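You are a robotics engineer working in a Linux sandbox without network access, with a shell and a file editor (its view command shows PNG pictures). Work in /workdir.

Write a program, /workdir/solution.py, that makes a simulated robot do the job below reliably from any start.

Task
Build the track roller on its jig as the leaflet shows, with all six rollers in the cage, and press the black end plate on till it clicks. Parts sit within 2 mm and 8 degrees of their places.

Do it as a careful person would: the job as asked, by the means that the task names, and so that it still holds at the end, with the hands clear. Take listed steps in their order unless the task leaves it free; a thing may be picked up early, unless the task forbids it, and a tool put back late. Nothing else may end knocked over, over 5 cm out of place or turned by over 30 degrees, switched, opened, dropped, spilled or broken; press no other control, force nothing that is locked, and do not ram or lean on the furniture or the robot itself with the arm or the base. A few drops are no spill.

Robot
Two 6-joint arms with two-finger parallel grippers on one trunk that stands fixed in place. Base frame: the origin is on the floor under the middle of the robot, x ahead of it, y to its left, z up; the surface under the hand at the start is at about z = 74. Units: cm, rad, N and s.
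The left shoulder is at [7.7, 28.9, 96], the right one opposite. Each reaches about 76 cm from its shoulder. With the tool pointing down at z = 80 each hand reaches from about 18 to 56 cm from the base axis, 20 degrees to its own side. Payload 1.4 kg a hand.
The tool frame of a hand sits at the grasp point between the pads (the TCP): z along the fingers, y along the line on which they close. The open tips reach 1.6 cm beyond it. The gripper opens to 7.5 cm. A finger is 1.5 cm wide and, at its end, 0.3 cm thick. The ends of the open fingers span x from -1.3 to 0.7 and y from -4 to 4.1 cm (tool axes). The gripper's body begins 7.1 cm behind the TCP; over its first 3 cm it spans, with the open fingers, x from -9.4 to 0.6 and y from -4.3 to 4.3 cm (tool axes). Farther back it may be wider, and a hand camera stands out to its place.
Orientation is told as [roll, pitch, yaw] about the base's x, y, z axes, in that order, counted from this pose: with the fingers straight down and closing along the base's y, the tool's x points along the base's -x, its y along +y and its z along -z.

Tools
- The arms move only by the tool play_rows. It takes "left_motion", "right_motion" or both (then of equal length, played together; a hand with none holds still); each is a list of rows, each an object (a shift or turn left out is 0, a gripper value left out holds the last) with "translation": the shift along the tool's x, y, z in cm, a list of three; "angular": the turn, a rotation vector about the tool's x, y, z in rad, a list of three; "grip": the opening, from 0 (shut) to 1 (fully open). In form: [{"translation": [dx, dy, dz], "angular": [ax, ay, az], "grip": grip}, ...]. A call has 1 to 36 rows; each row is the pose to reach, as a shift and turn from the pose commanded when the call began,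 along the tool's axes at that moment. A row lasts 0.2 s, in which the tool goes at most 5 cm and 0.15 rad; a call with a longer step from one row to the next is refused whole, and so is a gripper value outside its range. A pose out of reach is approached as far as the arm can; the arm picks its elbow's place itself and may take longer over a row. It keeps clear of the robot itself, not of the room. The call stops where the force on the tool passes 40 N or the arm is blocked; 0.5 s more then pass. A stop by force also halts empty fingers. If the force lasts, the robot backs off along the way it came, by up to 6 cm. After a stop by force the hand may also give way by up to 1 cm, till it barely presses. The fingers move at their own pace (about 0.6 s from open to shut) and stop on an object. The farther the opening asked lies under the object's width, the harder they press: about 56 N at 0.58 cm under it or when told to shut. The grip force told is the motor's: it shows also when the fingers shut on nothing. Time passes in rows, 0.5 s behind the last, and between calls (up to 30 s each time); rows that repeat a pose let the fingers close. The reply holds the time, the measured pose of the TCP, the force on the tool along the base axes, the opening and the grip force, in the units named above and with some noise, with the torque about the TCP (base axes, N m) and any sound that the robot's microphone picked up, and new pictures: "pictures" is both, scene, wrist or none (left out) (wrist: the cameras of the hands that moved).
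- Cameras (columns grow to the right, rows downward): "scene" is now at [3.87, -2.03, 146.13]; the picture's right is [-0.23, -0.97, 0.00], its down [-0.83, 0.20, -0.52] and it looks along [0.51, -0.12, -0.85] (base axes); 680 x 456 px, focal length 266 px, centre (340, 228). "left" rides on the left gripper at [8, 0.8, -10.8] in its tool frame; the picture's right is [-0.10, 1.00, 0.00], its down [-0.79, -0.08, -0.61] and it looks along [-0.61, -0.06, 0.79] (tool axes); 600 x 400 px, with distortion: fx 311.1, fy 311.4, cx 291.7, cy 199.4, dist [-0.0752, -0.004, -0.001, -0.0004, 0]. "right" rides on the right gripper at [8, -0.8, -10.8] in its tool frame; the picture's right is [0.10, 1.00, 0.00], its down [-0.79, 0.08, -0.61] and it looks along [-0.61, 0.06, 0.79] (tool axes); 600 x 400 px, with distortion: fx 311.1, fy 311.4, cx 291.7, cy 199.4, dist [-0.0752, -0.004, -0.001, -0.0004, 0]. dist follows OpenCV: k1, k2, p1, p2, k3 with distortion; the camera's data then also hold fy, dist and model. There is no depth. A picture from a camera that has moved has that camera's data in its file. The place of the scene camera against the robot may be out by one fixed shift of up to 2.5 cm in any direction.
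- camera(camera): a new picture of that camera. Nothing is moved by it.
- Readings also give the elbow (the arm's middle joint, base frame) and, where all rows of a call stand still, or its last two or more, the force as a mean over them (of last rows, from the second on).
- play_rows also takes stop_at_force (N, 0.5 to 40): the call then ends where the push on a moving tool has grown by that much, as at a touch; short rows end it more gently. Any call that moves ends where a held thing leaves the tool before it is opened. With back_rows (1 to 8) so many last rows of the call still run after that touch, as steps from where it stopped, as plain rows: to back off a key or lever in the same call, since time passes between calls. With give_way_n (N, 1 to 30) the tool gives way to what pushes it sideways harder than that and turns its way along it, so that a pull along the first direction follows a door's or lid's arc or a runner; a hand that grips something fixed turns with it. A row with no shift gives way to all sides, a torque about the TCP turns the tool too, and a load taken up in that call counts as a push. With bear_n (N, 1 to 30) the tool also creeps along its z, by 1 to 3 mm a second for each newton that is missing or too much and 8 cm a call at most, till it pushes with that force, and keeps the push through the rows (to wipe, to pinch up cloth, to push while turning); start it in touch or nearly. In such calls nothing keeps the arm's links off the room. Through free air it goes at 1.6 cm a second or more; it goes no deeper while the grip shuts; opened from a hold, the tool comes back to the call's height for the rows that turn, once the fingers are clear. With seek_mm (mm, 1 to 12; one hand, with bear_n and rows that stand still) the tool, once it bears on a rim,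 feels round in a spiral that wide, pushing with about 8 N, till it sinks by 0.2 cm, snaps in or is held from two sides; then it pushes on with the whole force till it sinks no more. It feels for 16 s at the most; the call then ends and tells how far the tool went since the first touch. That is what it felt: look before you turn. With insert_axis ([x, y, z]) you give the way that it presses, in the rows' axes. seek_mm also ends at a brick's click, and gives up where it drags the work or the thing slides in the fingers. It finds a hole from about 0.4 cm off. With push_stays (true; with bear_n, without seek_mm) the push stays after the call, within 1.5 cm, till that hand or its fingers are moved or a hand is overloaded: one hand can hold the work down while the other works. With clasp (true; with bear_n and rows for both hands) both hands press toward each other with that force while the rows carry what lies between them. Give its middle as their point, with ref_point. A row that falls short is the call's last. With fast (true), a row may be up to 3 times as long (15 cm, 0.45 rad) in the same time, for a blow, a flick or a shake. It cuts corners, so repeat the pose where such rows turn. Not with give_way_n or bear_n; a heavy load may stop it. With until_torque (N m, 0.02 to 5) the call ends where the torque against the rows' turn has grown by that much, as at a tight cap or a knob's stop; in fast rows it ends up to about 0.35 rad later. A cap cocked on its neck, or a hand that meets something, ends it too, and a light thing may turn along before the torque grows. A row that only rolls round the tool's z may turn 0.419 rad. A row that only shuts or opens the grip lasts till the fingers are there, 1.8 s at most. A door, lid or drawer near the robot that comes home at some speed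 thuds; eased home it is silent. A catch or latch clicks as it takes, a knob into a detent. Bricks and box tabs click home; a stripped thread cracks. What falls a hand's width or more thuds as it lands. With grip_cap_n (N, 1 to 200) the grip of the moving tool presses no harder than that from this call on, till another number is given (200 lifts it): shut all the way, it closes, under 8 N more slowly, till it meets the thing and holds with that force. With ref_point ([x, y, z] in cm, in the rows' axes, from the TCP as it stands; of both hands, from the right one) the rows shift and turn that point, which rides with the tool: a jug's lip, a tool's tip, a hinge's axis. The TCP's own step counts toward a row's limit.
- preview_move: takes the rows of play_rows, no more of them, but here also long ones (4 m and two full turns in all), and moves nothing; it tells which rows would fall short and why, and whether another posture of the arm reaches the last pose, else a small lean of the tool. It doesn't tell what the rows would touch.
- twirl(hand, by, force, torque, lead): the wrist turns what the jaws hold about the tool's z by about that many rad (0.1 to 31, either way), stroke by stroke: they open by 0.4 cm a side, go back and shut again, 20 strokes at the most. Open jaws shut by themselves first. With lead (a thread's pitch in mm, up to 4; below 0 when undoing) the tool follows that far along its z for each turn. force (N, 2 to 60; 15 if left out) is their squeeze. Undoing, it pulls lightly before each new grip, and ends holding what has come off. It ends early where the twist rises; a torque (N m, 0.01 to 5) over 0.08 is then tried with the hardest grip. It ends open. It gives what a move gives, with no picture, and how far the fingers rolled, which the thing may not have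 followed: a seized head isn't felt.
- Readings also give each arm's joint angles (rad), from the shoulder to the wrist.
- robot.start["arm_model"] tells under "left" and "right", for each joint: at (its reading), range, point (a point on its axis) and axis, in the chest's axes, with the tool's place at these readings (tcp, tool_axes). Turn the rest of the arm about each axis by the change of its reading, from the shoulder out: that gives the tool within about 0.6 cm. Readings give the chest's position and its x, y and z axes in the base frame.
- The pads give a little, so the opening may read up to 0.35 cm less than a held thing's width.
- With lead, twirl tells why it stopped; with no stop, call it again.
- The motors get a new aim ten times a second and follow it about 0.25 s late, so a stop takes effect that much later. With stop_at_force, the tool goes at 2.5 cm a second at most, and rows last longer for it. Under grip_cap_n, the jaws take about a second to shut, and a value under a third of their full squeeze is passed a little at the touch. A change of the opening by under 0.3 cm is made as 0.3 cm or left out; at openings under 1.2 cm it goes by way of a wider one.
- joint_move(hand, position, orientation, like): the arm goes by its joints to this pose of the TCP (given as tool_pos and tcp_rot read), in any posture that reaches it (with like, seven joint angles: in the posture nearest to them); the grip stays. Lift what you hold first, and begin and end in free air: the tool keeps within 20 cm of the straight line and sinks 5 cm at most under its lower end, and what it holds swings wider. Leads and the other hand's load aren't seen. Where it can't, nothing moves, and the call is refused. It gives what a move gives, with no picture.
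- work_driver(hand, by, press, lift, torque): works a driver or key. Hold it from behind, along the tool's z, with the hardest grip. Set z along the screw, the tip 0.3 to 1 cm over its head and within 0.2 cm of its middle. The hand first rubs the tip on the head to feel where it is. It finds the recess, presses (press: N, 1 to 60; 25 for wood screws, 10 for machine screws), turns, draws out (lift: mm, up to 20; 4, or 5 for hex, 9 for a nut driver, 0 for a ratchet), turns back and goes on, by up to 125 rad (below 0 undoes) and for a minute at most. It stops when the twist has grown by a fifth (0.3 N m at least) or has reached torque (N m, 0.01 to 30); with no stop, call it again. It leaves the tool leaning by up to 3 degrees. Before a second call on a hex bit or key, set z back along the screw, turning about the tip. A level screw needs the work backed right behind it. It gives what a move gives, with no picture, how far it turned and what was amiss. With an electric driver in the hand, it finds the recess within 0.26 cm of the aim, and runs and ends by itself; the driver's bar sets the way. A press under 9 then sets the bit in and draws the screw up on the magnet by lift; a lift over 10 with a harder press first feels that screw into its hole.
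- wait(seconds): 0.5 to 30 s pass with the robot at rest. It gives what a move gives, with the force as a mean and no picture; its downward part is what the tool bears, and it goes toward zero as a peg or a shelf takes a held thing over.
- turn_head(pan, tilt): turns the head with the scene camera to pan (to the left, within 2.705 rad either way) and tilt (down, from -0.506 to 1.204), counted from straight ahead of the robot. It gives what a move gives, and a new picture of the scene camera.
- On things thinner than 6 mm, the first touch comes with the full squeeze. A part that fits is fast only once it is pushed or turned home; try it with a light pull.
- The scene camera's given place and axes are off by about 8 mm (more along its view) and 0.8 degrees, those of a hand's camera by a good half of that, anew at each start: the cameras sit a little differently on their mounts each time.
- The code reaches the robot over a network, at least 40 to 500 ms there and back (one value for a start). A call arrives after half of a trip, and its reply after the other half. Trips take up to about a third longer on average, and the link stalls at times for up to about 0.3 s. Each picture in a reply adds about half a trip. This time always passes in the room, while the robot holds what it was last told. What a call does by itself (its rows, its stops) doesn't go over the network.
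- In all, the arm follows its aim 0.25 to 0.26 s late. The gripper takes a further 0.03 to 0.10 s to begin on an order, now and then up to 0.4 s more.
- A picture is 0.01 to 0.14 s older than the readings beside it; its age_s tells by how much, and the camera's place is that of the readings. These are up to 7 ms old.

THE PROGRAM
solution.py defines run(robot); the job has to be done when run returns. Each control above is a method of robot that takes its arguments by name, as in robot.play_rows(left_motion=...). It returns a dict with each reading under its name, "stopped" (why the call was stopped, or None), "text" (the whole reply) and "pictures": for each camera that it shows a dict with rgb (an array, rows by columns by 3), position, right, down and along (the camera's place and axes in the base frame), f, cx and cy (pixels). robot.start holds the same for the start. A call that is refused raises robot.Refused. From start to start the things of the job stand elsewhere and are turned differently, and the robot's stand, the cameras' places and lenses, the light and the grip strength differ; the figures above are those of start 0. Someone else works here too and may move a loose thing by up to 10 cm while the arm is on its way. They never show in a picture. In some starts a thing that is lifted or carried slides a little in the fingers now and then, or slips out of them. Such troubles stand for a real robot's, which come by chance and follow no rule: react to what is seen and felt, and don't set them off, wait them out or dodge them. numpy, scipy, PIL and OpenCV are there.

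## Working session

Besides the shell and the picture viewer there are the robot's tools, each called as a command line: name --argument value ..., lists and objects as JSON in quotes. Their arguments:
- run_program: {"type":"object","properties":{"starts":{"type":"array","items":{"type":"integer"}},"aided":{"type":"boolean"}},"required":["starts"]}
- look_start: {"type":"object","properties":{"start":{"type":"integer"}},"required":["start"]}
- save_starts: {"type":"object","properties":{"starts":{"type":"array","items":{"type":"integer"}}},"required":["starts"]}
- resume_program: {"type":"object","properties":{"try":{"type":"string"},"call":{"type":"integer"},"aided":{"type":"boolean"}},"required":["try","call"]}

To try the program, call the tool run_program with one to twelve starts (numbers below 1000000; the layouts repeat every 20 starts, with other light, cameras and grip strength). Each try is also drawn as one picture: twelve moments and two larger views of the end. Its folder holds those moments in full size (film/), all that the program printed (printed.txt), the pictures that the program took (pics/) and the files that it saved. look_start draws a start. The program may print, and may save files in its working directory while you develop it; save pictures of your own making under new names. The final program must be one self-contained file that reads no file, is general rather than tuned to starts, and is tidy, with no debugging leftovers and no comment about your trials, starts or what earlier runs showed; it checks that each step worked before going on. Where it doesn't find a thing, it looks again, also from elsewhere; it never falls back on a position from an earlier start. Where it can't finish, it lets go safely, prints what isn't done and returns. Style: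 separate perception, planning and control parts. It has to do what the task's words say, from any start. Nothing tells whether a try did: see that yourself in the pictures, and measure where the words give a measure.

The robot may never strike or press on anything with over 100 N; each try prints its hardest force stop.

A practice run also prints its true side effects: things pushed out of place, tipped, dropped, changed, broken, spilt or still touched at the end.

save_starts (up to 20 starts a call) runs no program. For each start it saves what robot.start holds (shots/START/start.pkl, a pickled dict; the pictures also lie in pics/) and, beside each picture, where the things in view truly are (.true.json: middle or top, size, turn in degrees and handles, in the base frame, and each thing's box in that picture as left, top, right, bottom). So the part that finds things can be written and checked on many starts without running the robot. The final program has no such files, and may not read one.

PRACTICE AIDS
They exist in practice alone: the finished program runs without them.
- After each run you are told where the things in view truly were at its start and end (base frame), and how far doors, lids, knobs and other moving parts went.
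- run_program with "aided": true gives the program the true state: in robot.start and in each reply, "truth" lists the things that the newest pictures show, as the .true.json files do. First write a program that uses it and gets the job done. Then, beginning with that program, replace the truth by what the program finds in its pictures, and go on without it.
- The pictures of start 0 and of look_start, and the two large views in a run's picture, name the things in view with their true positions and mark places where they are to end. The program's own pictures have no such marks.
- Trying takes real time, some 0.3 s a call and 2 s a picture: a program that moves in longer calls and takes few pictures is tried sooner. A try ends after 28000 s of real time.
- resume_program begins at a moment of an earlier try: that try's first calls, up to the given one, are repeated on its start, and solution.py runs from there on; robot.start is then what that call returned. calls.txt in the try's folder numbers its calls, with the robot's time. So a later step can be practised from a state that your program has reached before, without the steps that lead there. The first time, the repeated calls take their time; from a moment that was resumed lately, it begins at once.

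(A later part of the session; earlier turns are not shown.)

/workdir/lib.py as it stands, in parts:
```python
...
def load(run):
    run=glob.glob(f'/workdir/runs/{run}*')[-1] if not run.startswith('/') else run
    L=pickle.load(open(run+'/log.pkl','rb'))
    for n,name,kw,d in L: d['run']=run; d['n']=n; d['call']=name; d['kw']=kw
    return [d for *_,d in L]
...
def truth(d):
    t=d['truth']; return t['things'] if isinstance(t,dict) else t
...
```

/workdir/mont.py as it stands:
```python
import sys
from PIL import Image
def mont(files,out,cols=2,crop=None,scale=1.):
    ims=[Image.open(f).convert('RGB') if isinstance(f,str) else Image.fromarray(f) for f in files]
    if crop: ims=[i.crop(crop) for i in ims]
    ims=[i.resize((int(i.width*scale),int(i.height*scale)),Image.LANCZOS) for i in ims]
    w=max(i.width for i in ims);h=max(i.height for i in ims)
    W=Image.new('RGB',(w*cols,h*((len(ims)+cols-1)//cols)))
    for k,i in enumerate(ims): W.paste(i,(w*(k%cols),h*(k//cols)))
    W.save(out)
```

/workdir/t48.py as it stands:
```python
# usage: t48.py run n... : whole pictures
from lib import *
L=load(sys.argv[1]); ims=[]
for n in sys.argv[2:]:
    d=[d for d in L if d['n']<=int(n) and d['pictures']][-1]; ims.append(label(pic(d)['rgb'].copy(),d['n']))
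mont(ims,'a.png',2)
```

```bash
cd /workdir; cat src/b_view.py src/d_parts.py
```

```text
# ======================================================================================
# Perception: pictures
# ======================================================================================


def stated_pose(picture):
    """The camera's pose as the robot states it."""
    pose = shift(picture["position"])
    axes = np.c_[picture["right"], picture["down"], picture["along"]]
    pose[:3, :3] = Rotation.from_matrix(axes).as_matrix()
    return pose


def wood_among(red, blue):
    """Which pixels show wood: the warmest colour, but for tape and brass, that is common."""
    warmth = np.log((red + 1) / (blue + 1))
    lit = (red > 45) & (warmth < 1.0)
    if lit.sum() < 50:
        return red >= 0
    warmest = np.percentile(warmth[lit], 95)
    return lit & (np.abs(warmth - warmest + 0.07) < 0.13)


class View:
    """A picture and its camera, with the colours measured against the bench's wood.

    light: brightness, 1 on wood. cool: blue beyond the wood's share, 0 on wood in any
    shade, above 0 on steel, paper and the jig, below 0 on brass and tape. hue: the like,
    but regardless of brightness. green: beyond the wood's share. The blockers tell what stands in the camera's way.
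    """

    def __init__(self, picture, pose, blockers=()):
        self.pose, self.blockers = pose, list(blockers)
        self.focal = np.array([picture["f"], picture.get("fy", picture["f"])], float)
        self.centre = np.array([picture["cx"], picture["cy"]], float) - 0.5
        self.lens = np.array(picture.get("dist", np.zeros(5)), float)
        rgb = np.asarray(picture["rgb"], np.float32)
        self.size = np.array(rgb.shape[1::-1])
        red, green, blue = rgb[::3, ::3].reshape(-1, 3).T
        wood = wood_among(red, blue)
        share = float(np.median(blue[wood] / (red[wood] + 1)))
        level = float(np.median(red[wood])) + 1
        self.light = rgb.sum(-1) / (float(np.median((red + green + blue)[wood])) + 1)
        green = np.log((rgb[..., 1] + 12) / np.sqrt((rgb[..., 0] + 12) * (rgb[..., 2] + 12)))
        self.green = green - np.median(green[::3, ::3].ravel()[wood])
        self.cool = (rgb[..., 2] - share * rgb[..., 0]) / level
        self.hue = np.log((rgb[..., 2] + 12 * share) / (share * (rgb[..., 0] + 12)))

    @property
    def eye(self):
        return self.pose[:3, 3]

    @cached_property
    def steel(self):
        grey = ramp(-np.abs(ndimage.uniform_filter(self.green, 3) + 0.06), -0.3, -0.2)
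        return ramp(self.hue, 0.15, 0.35) * ramp(-self.hue, -1.0, -0.85) * grey

    @cached_property
    def mirror(self):
        """Steel, also where it mirrors something black."""
        return np.maximum(self.steel, ramp(-self.light, -0.32, -0.2))

    @cached_property
    def brass(self):
        return ramp(-self.hue, 0.1, 0.3)

    @cached_property
    def foreign(self):
        """Neither wood nor yellow tape."""
        return ramp(self.hue, 0.18, 0.35)

    @cached_property
    def shade(self):
        return -np.log(np.clip(self.light, 0.1, 1.3))

    @cached_property
    def unblocked(self):
        """1 at the pixels that no blocker close to the camera covers."""
        spots = np.stack(np.meshgrid(*(np.arange(2, size, 4) for size in self.size)), -1)
        rays = np.dstack([(spots - self.centre) / self.focal, np.ones(spots.shape[:2])])
        points = carry(self.pose, rays[..., None, :] * np.arange(5, 15, 0.25)[:, None])
        covered = np.zeros(spots.shape[:2], bool)
        for contains in self.blockers:
            covered |= contains(points).any(-1)
        clear = ~ndimage.binary_dilation(covered, iterations=2)
        return cv2.resize(clear.astype(np.float32), tuple(self.size.tolist()))

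    def pixels(self, points):
        local = (np.asarray(points, float) - self.eye) @ self.pose[:3, :3]
        x, y = (local[..., i] / np.maximum(local[..., 2], 1e-3) for i in (0, 1))
        k1, k2, p1, p2, k3 = self.lens
        r2 = np.minimum(x * x + y * y, 2.5)
        gain = 1 + r2 * (k1 + r2 * (k2 + r2 * k3))
        bent = (x * gain + 2 * p1 * x * y + p2 * (r2 + 2 * x * x),
                y * gain + 2 * p2 * x * y + p1 * (r2 + 2 * y * y))
        return np.stack(bent, -1) * self.focal + self.centre

    def shows(self, pixels, border=3):
        return np.all((pixels >= border) & (pixels <= self.size - 1 - border), axis=-1)

    @staticmethod
    def sample(channel, pixels, smooth=cv2.INTER_LINEAR):
        spots = np.clip(pixels, -1e3, 1e4).astype(np.float32).reshape(-1, 2)
        count = len(spots)
        spots = np.resize(spots, (count // 1024 + 1, 1024, 2))
        values = cv2.remap(channel, spots, None, smooth, borderMode=cv2.BORDER_REPLICATE)
        return values.ravel()[:count].reshape(pixels.shape[:-1])


class Grid:
    """A square of cells on the bench."""

    def __init__(self, middle, reach, cell):
        self.cell = cell
        steps = np.arange(-round(reach / cell), round(reach / cell) + 1) * cell
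        self.corner = np.asarray(middle, float)[:2] + steps[0]
        self.xy = np.stack(np.meshgrid(steps, steps, indexing="ij"), -1) + np.asarray(middle)[:2]

    def points(self, z):
        return np.dstack([self.xy, np.full(self.xy.shape[:2], z)])

    def lookup(self, values, points):
        index = np.rint((np.asarray(points)[..., :2] - self.corner) / self.cell).astype(int)
        index = np.clip(index, 0, len(values) - 1)
        return values[index[..., 0], index[..., 1]]

    def mean_over(self, values, shape, reach):
        """For each cell, the mean of values over shape(x, y), laid around that cell."""
        offsets = Grid((0, 0), reach, self.cell).xy
        kernel = shape(offsets[..., 0], offsets[..., 1]).astype(np.float32)
        return cv2.filter2D(values.astype(np.float32), -1, kernel / kernel.sum())


def ramp(values, low, high):
    """0 up to low, 1 from high on."""
    return np.clip((values - low) / (high - low), 0, 1)


# ======================================================================================
# Perception: fitting outlines
# ======================================================================================

# An outline has a row for each point of an edge, in the thing's own frame: the point,
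# the way along the edge, a way across it, the channel that shows it, and whether that
# channel rises (1) or falls (-1) across it, or may do either (0).
LIGHT, COOL, HUE = range(3)
FAINTEST = np.array([0.03, 0.015, 0.04])


def edge_rows(points, along, across, channel, sense):
    columns = np.broadcast_arrays(points, along, across)
    return np.c_[np.hstack(columns), np.tile([channel, sense], (len(columns[0]), 1))]


def line_edge(start, end, across, channel, sense, count):
    points = np.linspace(start, end, 2 * count + 1)[1::2]
    return edge_rows(points, unit(np.subtract(end, start)), np.array(across, float), channel, sense)


def ring_edge(eye, radius, z, side, channel, sense, count=48, middle=(0, 0, 0)):
    """A level circle: its "near" or "far" side as seen from eye, or "all" of it."""
    out = spoke((np.arange(count) + 0.5) * 2 * np.pi / count)
    points = middle + radius * out + z * Z
    near = ((eye - points) * out).sum(1) > 0
    rows = edge_rows(points, np.cross(Z, out), out, channel, sense)
    return rows[{"near": near, "far": ~near, "all": near | True}[side]]


def wall_edges(eye, radius, low, high, channel, sense, count=6):
    """The two sides of an upright cylinder as seen from eye."""
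    half = np.arccos(min(radius / max(np.hypot(*eye[:2]), 1e-6), 1))
    outs = spoke(np.arctan2(eye[1], eye[0]) + np.array([-half, half]))
    return np.vstack([line_edge(radius * out + low * Z, radius * out + high * Z, out,
                                channel, sense, count) for out in outs])


def tubes(pose, shape):
    """Tells of points whether they lie in tubes (inner and outer radius, foot, top)."""
    to_local = invert(pose)

    def contains(points):
        local = carry(to_local, points)
        radius, z = np.hypot(local[..., 0], local[..., 1]), local[..., 2]
        return np.any([(radius >= inner) & (radius < outer) & (z > foot) & (z < top)
                       for inner, outer, foot, top in shape], axis=0)
    return contains


def in_sight(view, points, blockers):
    """Which points the camera sees past the blockers (tests like that of tubes)."""
    clear = view.shows(view.pixels(points))
    steps = np.r_[np.arange(0.2, 3, 0.1), np.arange(3, 22, 0.3)]
    to_eye = view.eye - points
    lengths = np.minimum(steps, np.linalg.norm(to_eye, axis=-1)[..., None] - 3)
    rays = points[..., None, :] + unit(to_eye)[..., None, :] * lengths[..., None]
    for contains in blockers:
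        clear &= ~contains(rays).any(-1)
    return clear


@dataclass
class Fit:
    pose: np.ndarray
    support: float = 0.0
    seen: float = 0.0
    doubt: np.ndarray = None


class OutlineFitter:
    """Finds the pose at which a thing's outline lies on the edges of a view."""

    def __init__(self, view, outline, body=(), blockers=()):
        self.view, self.outline, self.body = view, outline, body
        self.blockers = view.blockers + list(blockers)
        self.channels = (view.light, view.cool, view.hue)

    def lay_out(self, pose):
        """The rows in sight, their pixels, the way across them there, and their share."""
        rows = self.outline(carry(invert(pose), self.view.eye))
        blockers = self.blockers + ([tubes(pose, self.body)] if self.body else [])
        clear = in_sight(self.view, carry(pose, rows[:, :3]), blockers)
        rows = rows[clear]
        pixels, along, across = (self.view.pixels(carry(pose, rows[:, :3] + 0.01 * way))
                                 for way in (0, rows[:, 3:6], rows[:, 6:9]))
        normals = unit(along - pixels)[:, ::-1] * [1, -1]
        normals *= np.sign(((across - pixels) * normals).sum(1))[:, None]
        return rows, pixels, normals, clear.mean()

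    def values(self, rows, pixels, smooth=cv2.INTER_LINEAR):
        """Each row's channel at its pixels, in units of the faintest edge."""
        values = np.zeros(pixels.shape[:-1], np.float32)
        for index, channel in enumerate(self.channels):
            mine = rows[:, 9] == index
            if mine.any():
                values[mine] = View.sample(channel, pixels[mine], smooth) / FAINTEST[index]
        return values

    def search(self, pose, reach, heights):
        """The best shift of pose: within reach along its x and y, by heights along its z."""
        rows, pixels, normals, _ = self.lay_out(pose)
        if len(rows) < 6:
            return pose
        cell = max(1.5 * np.linalg.norm(place_of(pose) - self.view.eye) / self.view.focal[0],
                   reach / 22)
        offsets = Grid((0, 0), reach, cell).points(0).reshape(-1, 3)
        offsets = offsets[np.linalg.norm(offsets, axis=1) <= reach]
        offsets = np.vstack([offsets + height * Z for height in heights])
        spots = self.view.pixels(carry(pose, rows[:, None, :3] + offsets))
        across = 2.0 * normals[:, None]
        rise = self.values(rows, spots + across) - self.values(rows, spots - across)
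        rise = np.where(rows[:, 10:] == 0, np.abs(rise) - 1.5, rise * rows[:, 10:])
        return pose @ shift(offsets[np.argmax(np.tanh(rise / 6).sum(0))])

    def find_edges(self, rows, pixels, normals, window):
        """How far across each row the edge lies, in pixels, and how clear it is (0 to 1)."""
        steps = np.arange(-2 * window - 5, 2 * window + 5.1) / 2
        spots = pixels[:, None] + normals[:, None] * steps[:, None]
        slope = 2 * ndimage.gaussian_filter1d(self.values(rows, spots, cv2.INTER_CUBIC), 1.4, order=1)
        slope = np.where(rows[:, 10:] == 0, np.abs(slope), slope * rows[:, 10:])
        before, here, after = slope[:, 3:-5], slope[:, 4:-4], slope[:, 5:-3]
        peaks = np.where((here >= before) & (here > after), np.maximum(here, 0), 0)
        best = np.argmax(peaks * np.exp(-0.5 * (steps[4:-4] / window) ** 2), axis=1)
        before, here, after, peak = (a[np.arange(len(rows)), best] for a in (before, here, after, peaks))
        offset = steps[4:-4][best] + 0.25 * (before - after) / np.minimum(before - 2 * here + after, -1e-6)
        return np.where(peak > 0, offset, 0), ramp(peak, 0.4, 1.4)

    def refine(self, pose, guess, spread, windows):
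        """Pulls pose onto the edges; spread says how far each freedom may leave guess."""
        firmness = np.diag(1 / np.square(spread))
        for window in windows:
            rows, pixels, normals, seen = self.lay_out(pose)
            if len(rows) < 6:
                return Fit(guess)
            offsets, clarity = self.find_edges(rows, pixels, normals, window)
            points = rows[:, :3]
            pull = np.stack([((self.view.pixels(carry(pose, points + 1e-3 * way)) - pixels)
                              * normals).sum(1) / 1e-3 for way in (X, Y, Z)], 1)
            pull = np.c_[pull, np.cross(points, pull)]
            step = np.zeros(6)
            for scale in (1.0, 0.5, 0.3, 0.25):
                weights = clarity / (1 + ((offsets - pull @ step) / (scale * window)) ** 2) ** 2
                weights = weights / (0.35 * window) ** 2
                doubt = np.linalg.inv(pull.T @ (pull * weights[:, None]) + firmness)
                step = doubt @ (pull.T @ (weights * offsets) - firmness @ step_between(guess, pose))
            pose = pose @ nudge(step)
        support = np.mean(clarity * (np.abs(offsets - pull @ step) < 0.9))
        return Fit(pose, float(support), float(seen), doubt)

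    def fit(self, guess, spread, reach=0.0, heights=(0.0,), windows=(4, 3, 2, 2)):
        start = self.search(guess, reach, heights) if reach else guess
        return self.refine(start, guess, spread, windows)

# ======================================================================================
# Perception: the parts
# ======================================================================================

# A part's frame lies in the middle of its underside, with z along its axis. The cage's
# x points at a pocket.


def either_way(make_edge):
    """An edge whose background is unknown: it may show in brightness or in hue."""
    return np.vstack([make_edge(LIGHT, 0), make_edge(COOL, 0)])


def race_outline(eye):
    return np.vstack([either_way(lambda *look: ring_edge(eye, 2.585, 0.48, "all", *look, 60)),
                      ring_edge(eye, 2.59, 0.02, "near", LIGHT, 0, 40),
                      ring_edge(eye, 0.49, 3.65, "all", LIGHT, 1, 40)])


PRONGS = turn(2, (np.arange(6) + 0.5) * np.pi / 3)
PRONG_WAIST = np.array([(2.15, 0.38, 1.45), (2.15, -0.38, 1.45), (1.25, 0, 1.45)])
PRONG_TIP = np.array([(2.1, 0.25, 1.8), (2.1, -0.25, 1.8), (1.42, 0, 1.8)])


def cage_outline(eye):
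    edges = [ring_edge(eye, 1.1, 0.3, "near", COOL, -1, 36), ring_edge(eye, 1.1, 0, "far", COOL, -1, 36),
             ring_edge(eye, 2.24, 0, "near", COOL, 1), ring_edge(eye, 2.24, 0.28, "far", COOL, 1)]
    for waist, tip in zip(carried(PRONGS, PRONG_WAIST), carried(PRONGS, PRONG_TIP)):
        for k in range(3):
            out = np.cross(Z, tip[k] - tip[k - 1])
            edges += [line_edge(tip[k - 1], tip[k], out, LIGHT, 0, 2),
                      line_edge(waist[k] - 1.1 * Z, waist[k], np.cross(Z, eye - waist[k]), LIGHT, 0, 3)]
            if k != 1:
                edges.append(line_edge(waist[k - 1], waist[k], out, LIGHT, 0, 2))
    return np.vstack(edges)


def prong_tips_outline(eye):
    """What shows of the cage inside the tyre."""
    return np.vstack([line_edge(tip[2], tip[k], tip[k] - tip[1 - k], LIGHT, 0, 4)
                      for tip in carried(PRONGS, PRONG_TIP) for k in (0, 1)])


def tyre_outline(eye):
    return np.vstack([either_way(lambda *look: ring_edge(eye, 2.89, 2.32, "all", *look, 60)),
                      either_way(lambda *look: ring_edge(eye, 2.34, 2.29, "all", *look, 48))])


def end_plate_outline(eye):
    return np.vstack([ring_edge(eye, 1.5, 0.8, "all", LIGHT, 1), ring_edge(eye, 1.7, 0.8, "all", LIGHT, -1),
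                      ring_edge(eye, 2.58, 0.78, "far", LIGHT, 0), ring_edge(eye, 2.58, 0.02, "near", LIGHT, 0)])


def roller_outline(eye):
    """The bevel round the top. At a slant, its near side shows as a bright band."""
    if np.hypot(*eye[:2]) < 0.3 * eye[2]:
        return either_way(lambda *look: ring_edge(eye, 0.59, 1.9, "all", *look, 24))
    return np.vstack([either_way(lambda *look: ring_edge(eye, 0.6, 1.9, "far", *look, 24)),
                      ring_edge(eye, 0.6, 1.9, "near", LIGHT, -1, 24),
                      ring_edge(eye, 0.5, 2.0, "near", LIGHT, 0, 24)])


@dataclass(frozen=True)
class Kind:
    """A kind of part: its shape, how it is held, and how high it sits on the jig.

    body: its tubes (inner and outer radius, foot, top). rims: the circles (radius, height)
    that show as edges. grip_height: of the fingertips over its underside. waist: where on
    its axis it is gripped when it lies askew. facets: in how many equal steps round it the
    fingers may take hold (0 for anywhere). entry: the height at which its underside may
    first meet the work on the jig. fall: from how high it is let go there.
    """

    name: str
    outline: object
    body: tuple
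    grip_width: float
    grip_height: float
    opening: float
    rims: tuple = ()
    waist: float = 0.0
    facets: int = 0
    entry: float = 0.0
    seat: float = 0.0
    fall: float = -0.1

    @property
    def radius(self):
        return max(tube[1] for tube in self.body)

    @property
    def height(self):
        return max(tube[3] for tube in self.body)

    @property
    def core(self):
        """The body, a little shrunk, so that it doesn't hide its own edges."""
        return tuple((inner + 0.1 * (inner > 0), outer - 0.1, foot + 0.08, top - 0.08)
                     for inner, outer, foot, top in self.body)

    @property
    def bulk(self):
        """Tubes that are mostly filled with the part's stuff."""
        return ((1.2, 2.15, 0, 1.4),) if self.outline is cage_outline else self.core

    @property
    def corners(self):
        return [(outer, z) for _, outer, foot, top in self.body for z in (foot, top)]

    @property
    def skin(self):
        """Points on the part's rims and in its walls."""
        walls = [((inner + outer) / 2, (foot + top) / 2) for inner, outer, foot, top in self.body]
        return np.vstack([radius * spoke(np.arange(12) * np.pi / 6) + z * Z for radius, z in self.corners + walls])

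    def contour(self, eye):
        """An outline that holds from every side."""
        return np.vstack([ring_edge(eye, radius, z, "all", LIGHT, 0, int(60 * radius)) for radius, z in self.rims]
                         + [wall_edges(eye, outer, foot, top, LIGHT, 0, int(10 * (top - foot)))
                            for _, outer, foot, top in self.body])


RACE = Kind("inner race", race_outline, body=((0, 2.6, 0, 0.5), (0, 1.0, 0, 2.9), (0, 0.8, 0, 3.7)),
            rims=((2.6, 0), (2.6, 0.5), (1.0, 0.5), (1.0, 2.9), (0.8, 3.7), (0.49, 3.7), (0.49, 0)),
            grip_width=2.0, grip_height=1.3, opening=4.4, waist=0.25, entry=3.9, seat=2.0)
CAGE = Kind("cage", cage_outline, body=((1.1, 2.25, 0, 0.3), (2.25, 2.25, 0, 1.8)),
            rims=((2.25, 0), (2.25, 0.3), (1.1, 0), (1.1, 0.3)),
            grip_width=4.3, grip_height=0.65, opening=6.0, waist=0.25, facets=6, entry=5.7, seat=2.5)
TYRE = Kind("tyre", tyre_outline, body=((2.33, 2.95, 0, 2.35),),
            rims=((2.93, 0), (2.93, 2.35), (2.33, 0), (2.33, 2.35)),
            grip_width=5.9, grip_height=0.9, opening=7.5, waist=1.3, entry=4.5, seat=2.5)
ROLLER = Kind("roller", roller_outline, body=((0, 0.6, 0, 2.0),), rims=((0.6, 0.05), (0.6, 1.95)),
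              grip_width=1.2, grip_height=1.2, opening=2.7, waist=1.55, entry=4.9, seat=2.8, fall=1.05)
FALLEN_ROLLER = Kind("fallen roller", None, body=((0, 1.1, 0, 1.2),),
                     grip_width=1.2, grip_height=0.2, opening=2.7, facets=2)
END_PLATE = Kind("end plate", end_plate_outline, body=((0.85, 2.6, 0, 0.8),),
                 rims=((2.6, 0), (2.6, 0.8), (0.85, 0), (0.85, 0.8), (1.5, 0.8), (1.7, 0.8)),
                 grip_width=5.2, grip_height=0.15, opening=6.9, waist=0.4, entry=5.7, seat=4.9)
PARTS = (RACE, CAGE, TYRE, ROLLER, END_PLATE)
PITCH_RADIUS = 1.66


@dataclass(eq=False)
class Thing:
    """A part on the bench or on the jig. A fallen roller's x lies along its axis.

    score: how much it looks like such a part. sure: it has been seen from close by.
    """

    kind: Kind
    pose: np.ndarray
    score: float = 1.0
    sure: bool = False

    @property
    def foot(self):
        return place_of(self.pose)

    @property
    def middle(self):
        return carry(self.pose, self.kind.height / 2 * Z)

    @property
    def askew(self):
        return lean_of(self.pose) > 0.15

    @property
    def part(self):
        """The kind of part it is, however it lies."""
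        return ROLLER if self.kind is FALLEN_ROLLER else self.kind

    @property
    def as_part(self):
        """The thing as a part of that kind, with z along its axis."""
        if self.kind is not FALLEN_ROLLER:
            return self
        return Thing(ROLLER, self.pose @ shift([-ROLLER.height / 2, 0, ROLLER.radius]) @ turn(1, np.pi / 2))

    @property
    def claim(self):
        """Its claim to its spot. Bits of the larger parts may look like rollers."""
        return 2.0 if self.sure else min(self.score, 0.62 if self.part is ROLLER else 1.0)
```

View /workdir/runs/031_start305/film.png

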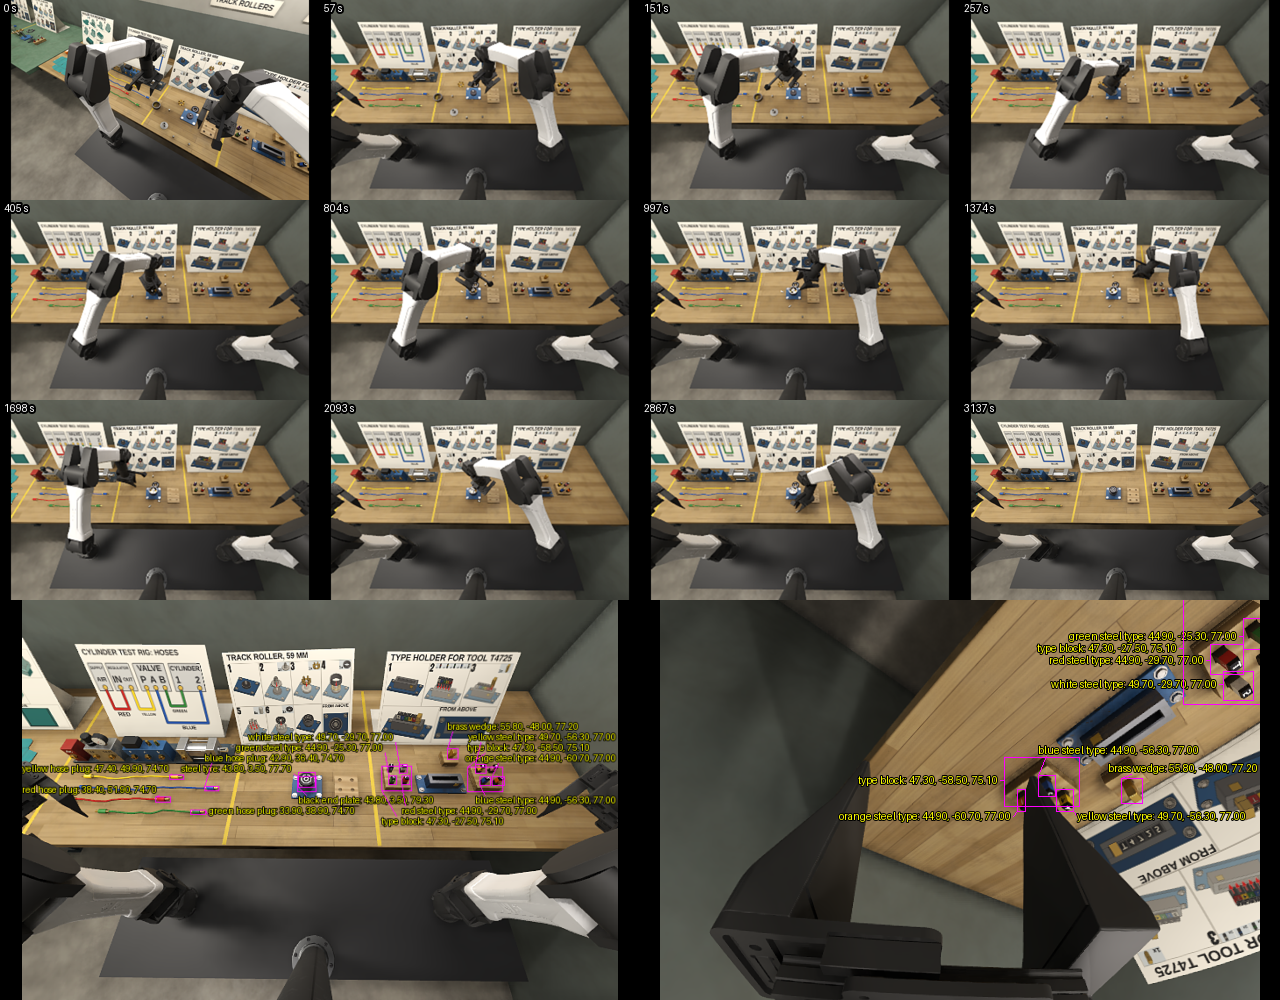

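```bash
cd /workdir; cat t49.py; python t49.py 031_start305 1029 1030 1060 | head -40; cat src/e2_close.py
```

```text
from lib import *
L=load(sys.argv[1])
for n in sys.argv[2:]:
    d=[d for d in L if d['n']<=int(n) and d['pictures']][-1]; T=truth(d)
    r=[t for t in T if t['name']=='flanged inner race'][0]; c=np.array(r['centre'])
    print(d['n'],[(t['name'][-6:],np.round(np.array(t['centre'])-c*[1,1,0],2).tolist(),t['tilt'],t['yaw']) for t in T if apart(t['centre'],c)<3.2 and 'jig' not in t['name']])
1026 [('r race', [0.0, 0.0, 77.8], 0, 119.0), ('s cage', [0.0, 0.0, 77.4], 0, 29.0), ('l tyre', [0.0, 0.1, 77.7], 0, -7.0), ('roller', [1.4, -0.8, 77.8], 180, 162.0), ('roller', [-1.5, -0.8, 77.8], 0, 145.0), ('roller', [1.5, 1.0, 77.8], 0, -172.0), ('roller', [-1.5, 0.9, 77.8], 0, 174.0), ('roller', [0.0, -1.7, 77.8], 180, 129.0), ('roller', [0.0, 1.8, 77.8], 0, 43.0)]
1026 [('r race', [0.0, 0.0, 77.8], 0, 119.0), ('s cage', [0.0, 0.0, 77.4], 0, 29.0), ('l tyre', [0.0, 0.1, 77.7], 0, -7.0), ('roller', [1.4, -0.8, 77.8], 180, 162.0), ('roller', [-1.5, -0.8, 77.8], 0, 145.0), ('roller', [1.5, 1.0, 77.8], 0, -172.0), ('roller', [-1.5, 0.9, 77.8], 0, 174.0), ('roller', [0.0, -1.7, 77.8], 180, 129.0), ('roller', [0.0, 1.8, 77.8], 0, 43.0)]
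1058 [('r race', [0.0, 0.0, 77.8], 0, 119.0), ('s cage', [0.0, 0.0, 77.4], 0, 29.0), ('l tyre', [0.0, 0.1, 77.7], 0, -7.0), ('roller', [1.4, -0.8, 77.8], 180, 162.0), (' plate', [0.0, 0.0, 79.4], 0, -43.0)]

# ======================================================================================
# Perception: close looks
# ======================================================================================

LEAST_SUPPORT = {RACE: 0.45, CAGE: 0.35, TYRE: 0.35, ROLLER: 0.3, END_PLATE: 0.6}
LEAST_SUPPORT_ON_JIG = {RACE: 0.5, CAGE: 0.45, TYRE: 0.52, ROLLER: 0.4, END_PLATE: 0.6}


def bodies(things, drift=np.eye(4)):
    return [tubes(drift @ thing.pose, thing.kind.body) for thing in things]


def fit_part(view, kind, guess, spread, reach=0.0, heights=(0.0,), blockers=()):
    fitter = OutlineFitter(view, kind.outline, kind.core, blockers)
    return fitter.fit(guess, spread, reach, heights, (3, 2, 2, 2))


def locate(view, kind, guess, blockers=(), turns=(0.0,)):
    """Fits a part that stands near guess, starting from each of the turns."""
    spread = [0.8, 0.8, 0.01, 0.003, 0.003, 0.1 if kind is CAGE else 1e-4]
    fit = max((fit_part(view, kind, guess @ turn(2, angle), spread, 0.8, blockers=blockers)
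               for angle in turns), key=lambda fit: fit.support)
    dbg('locate', kind.name, fit.support, fit.seen, 10 * step_between(guess, fit.pose)[:3], fits=[(kind.name, fit.pose)]) #dbg
    return Fit(upright(place_of(fit.pose), heading_of(fit.pose)), fit.support, fit.seen)


def shows_part(fit, kind, share=1.0):
    return fit.support > share * LEAST_SUPPORT[kind] and fit.seen > 0.3


def round_top(view, channel, roller, radii=(0.1, 0.25, 0.36)):
    """A channel's values on circles at the height of a roller's top."""
    points = np.multiply.outer(radii, spoke(np.arange(24) * np.pi / 12)) + ROLLER.height * Z
    return view.sample(channel, view.pixels(carry(roller, points)))


def has_plain_top(view, roller, steel):
    """Whether there is an even face of steel where the roller's top would be."""
    light, steel = (round_top(view, channel, roller) for channel in (view.light, steel))
    return light.std() < 0.15 * (light.mean() + 0.2) and steel.mean() > 0.75


def stands_alone(view, roller):
    return round_top(view, view.mirror, roller, (0.75, 0.88)).mean() < 0.42


def recognise(view, bench, thing, reach):
    """The part, exactly placed, if the view shows it within reach of where it was; or None."""
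    kind = thing.part
    above = TopView([view], thing.foot, reach + 5, 0.1 if kind is ROLLER else 0.2)
    scores = above.likeness(kind)
    if kind is ROLLER:
        scores = np.maximum(scores, above.lone_disc(thing.foot[2] - TABLE + kind.height))
    peaks = above.peaks(kind, scores * (apart(above.grid.xy, thing.foot) < reach), 0.4)
    dbg('recognise', kind.name, thing.foot, thing.score, [(p.score, p.foot - thing.foot) for p in peaks]) #dbg
    if not peaks:
        return None
    foot = bench.ground(min(peaks, key=lambda peak: apart(peak.foot, thing.foot) - 3 * peak.score).foot)
    if kind is ROLLER:
        if off_bolts(bench.jig, foot) < 0.9:
            return None
        fallen = spot_fallen_roller(view, foot)
        if fallen is not None:
            return Thing(FALLEN_ROLLER, fallen, sure=True)
    fit = locate(view, kind, upright(foot), bodies(bench.built) + [tubes(bench.jig, JIG_BODY)],
                 np.radians([0, 15, 30, -15] if kind is CAGE else [0]))
    if kind is ROLLER and not (has_plain_top(view, fit.pose, view.mirror) and stands_alone(view, fit.pose)):
        return None
    return Thing(kind, fit.pose, sure=True) if shows_part(fit, kind) else None


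def relocate(view, bench, thing):
    """A known part's pose in the terms of the view, or None if it has gone. Where the view
    can't tell, the pose stands."""
    if not in_sight(view, thing.foot[None] + thing.kind.height * Z, view.blockers[1:])[0]:
        return thing.pose
    if thing.kind is FALLEN_ROLLER:
        pose = spot_fallen_roller(view, thing.foot)
        if pose is None or apart(place_of(pose), thing.foot) > 0.8:
            return None
        return pose @ turn(2, np.pi * ((invert(thing.pose) @ pose)[0, 0] < 0))
    fit = locate(view, thing.kind, thing.pose, bodies(bench.built))
    return fit.pose if shows_part(fit, thing.kind, 0.75) else None


def triangulate(view, seen, known):
    """A part seen at a slant lies somewhere along the line of sight: where that passes closest
    to the point at which the part is known to stand."""
    sight = unit(carry(seen, Z) - view.eye)
    return shift((known - place_of(seen)) @ sight * sight) @ seen


def sight_jig(view, bench, blockers=()):
    """How the jig shows in a close view; None if it doesn't."""
    fit = OutlineFitter(view, jig_outline, JIG_BODY, bodies(bench.built) + list(blockers)).fit(
        bench.jig, [0.25, 0.25, 0.2, 0.01, 0.01, 0.01], 0.5, windows=(4, 3, 2, 2))
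    dbg(fits=[('jig', fit.pose)]) #dbg
    if fit.seen > 0.3: dbg('jig', fit.support, fit.seen, step_between(bench.jig, fit.pose) * [10, 10, 10, 57, 57, 57]) #dbg
    return fit if fit.support > 0.55 and fit.seen > 0.3 else None


def sight_load(view, kind, guess, loose, blockers=()):
    """The held part's pose, or None if it doesn't show. It is looked for close to guess first.
    loose: it may have slid between the fingers."""
    small, spin = kind is ROLLER, 0.03 if kind is CAGE else 1e-4
    snug = [0.15, 0.06, 0.02, 0.004, 0.004, spin]
    slid = [0.3, 0.04, 0.15, 0.006, 0.01 if small else 0.03, spin]
    shifted = [guess @ swivel(kind.grip_height * Z, turn(1, swing)) @ shift(height * Z)
               for swing, height in product((-0.12, 0, 0.12), (-0.4, 0, 0.4))]
    for starts, spread, reach, share in (([guess], slid if loose else snug, 0.25, 1.0),
                                         ([guess] if small else shifted, slid, 0.7, 1.25)):
        fit = max((fit_part(view, kind, start, spread, reach, blockers=blockers) for start in starts),
                  key=lambda fit: fit.support)
        dbg('load', fit.support, fit.seen, step_between(guess, fit.pose) * [10, 10, 10, 57, 57, 57], reach, fits=[(kind.name, fit.pose)]) #dbg
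        if shows_part(fit, kind, share) and (not small or round_top(view, view.mirror, fit.pose).mean() > 0.65):
            return fit.pose
    return None


def sight_tyre(view, jig, blockers):
    """How far the seated tyre lies off the jig's axis."""
    seat = jig @ shift(TYRE.seat * Z)
    fit = fit_part(view, TYRE, seat, [0.1, 0.1, 0.01, 0.002, 0.002, 1e-4], 0.2, blockers=blockers)
    dbg('gap', fit.support, 10 * (place_of(fit.pose) - place_of(seat)), fits=[('tyre', fit.pose)]) #dbg
    return (place_of(fit.pose) - place_of(seat)) * shows_part(fit, TYRE)


def sight_cage(view, jig, bench, blockers=()):
    """By what angle the cage in the tyre has turned; 0 if the view doesn't tell."""
    drift = jig @ invert(bench.jig)
    cage = drift @ bench.cage.pose
    around = bodies([thing for thing in bench.built if thing.kind is not CAGE], drift)
    fitter = OutlineFitter(view, prong_tips_outline, (), around + list(blockers))
    fit = max((fitter.fit(cage @ turn(2, angle), [0.05, 0.05, 0.01, 0.002, 0.002, 0.1], windows=(3, 2, 2))
               for angle in np.radians(np.arange(-24, 31, 6))), key=lambda fit: fit.support)
    dbg('turned', fit.support, fit.seen, 57.3 * wrap(heading_of(invert(cage) @ fit.pose), np.pi / 3)) #dbg
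    return wrap(heading_of(invert(cage) @ fit.pose), np.pi / 3) * (fit.support > 0.62 and fit.seen > 0.6)


def sight_work(view, bench, kind, seats):
    """The part that a steep view, tied to the jig, shows at or over one of the seats; or None."""
    spread = [0.1, 0.1, 0.2, 0.03, 0.03, 0.1 if kind is CAGE else 1e-4]
    best, found = LEAST_SUPPORT_ON_JIG[kind], None
    for seat in seats:
        for height in np.array([0, 0.6, 1.0]) * (kind.entry - kind.seat):
            fit = fit_part(view, kind, seat @ shift(height * Z), spread, 0.2,
                           blockers=bodies(thing for thing in bench.built if thing.kind is not ROLLER))
            solid = kind is not ROLLER or has_plain_top(view, fit.pose, view.steel)
            if solid: dbg('work', kind.name, height, fit.support, fit.seen, step_between(seat, fit.pose) * [10, 10, 10, 57, 57, 57]) #dbg
            worth = fit.support - 0.12 * (height > 0)
            if solid and fit.seen > 0.3 and worth > best:
                best, found = worth, Thing(kind, fit.pose, sure=True)
    if found: dbg(fits=[(kind.name, found.pose)]) #dbg
    return found


def is_seated(thing, seats):
    """Whether a part on the jig is down on one of the seats, as near as a view can tell."""
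    seat = min(seats, key=lambda seat: apart(place_of(seat), thing.foot))
    turned = thing.kind is CAGE and abs(wrap(heading_of(invert(seat) @ thing.pose), np.pi / 3)) > 0.11
    proud = thing.foot[2] - seat[2, 3] > 0.6
    return not (turned or proud or apart(place_of(seat), thing.foot) > 0.35)
```

```bash
cd /workdir; python t48.py 031_start321 654 690 707 807; python - <<'E'
from lib import *
L=load('031_start321')
for n in (654,690,707,807,834,938):
    d=[d for d in L if d['n']<=n and d['pictures']][-1]; T=truth(d)
    print(d['n'],[(np.round(t['centre'],1).tolist(),t['tilt'],t['yaw']) for t in T if t['name']=='bearing roller' and t['centre'][2]<77])
E
```

```text
651 [([50.4, 3.0, 74.6], 90, -59.0), ([50.3, -22.8, 75.0], 0, -50.0)]
686 [([50.4, 3.0, 74.6], 90, -59.0), ([45.4, -8.2, 74.6], 90, 7.0)]
705 [([50.4, 3.0, 74.6], 90, -59.0), ([45.4, -8.2, 74.6], 90, 7.0)]
804 [([50.4, 3.0, 74.6], 90, -59.0)]
831 [([50.4, 3.0, 74.6], 90, -59.0)]
938 [([50.4, 3.0, 74.6], 90, -59.0)]
```

View /workdir/a.png

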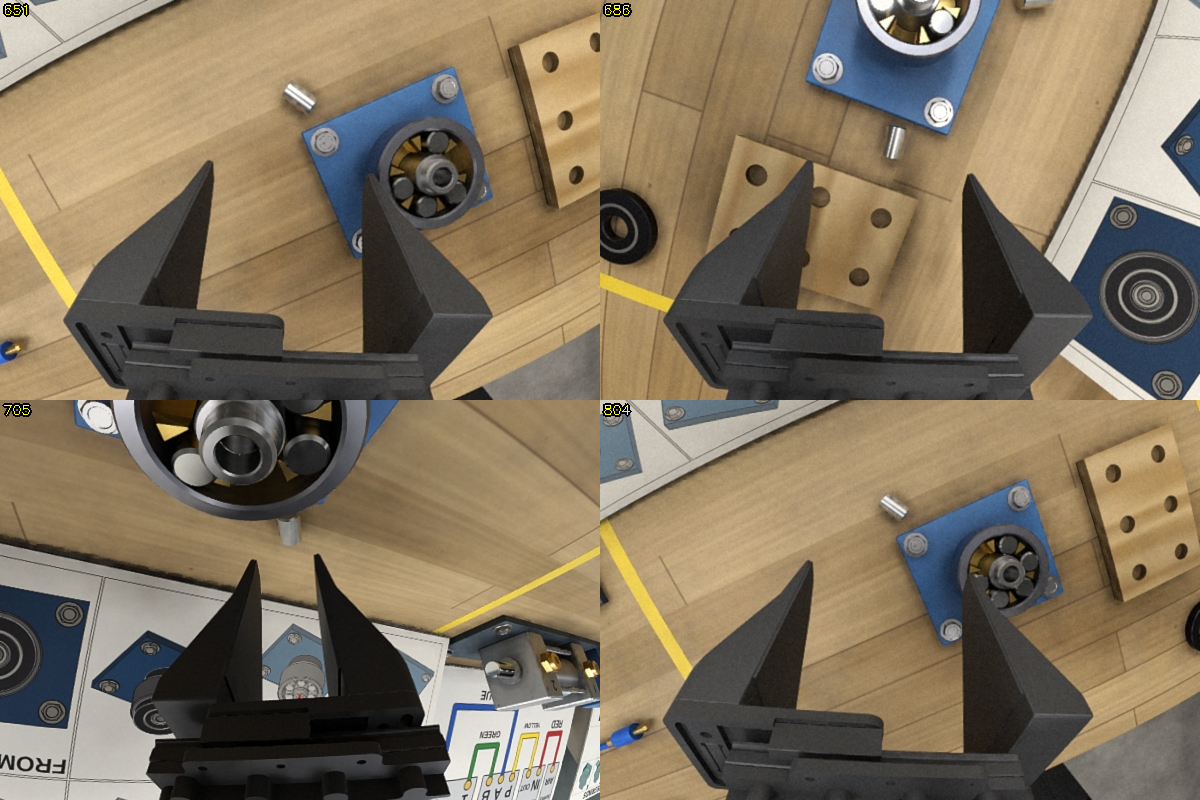

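```bash
cd /workdir; python t48.py 031_start321 655 691 808 835
```

```text
(no output)
```

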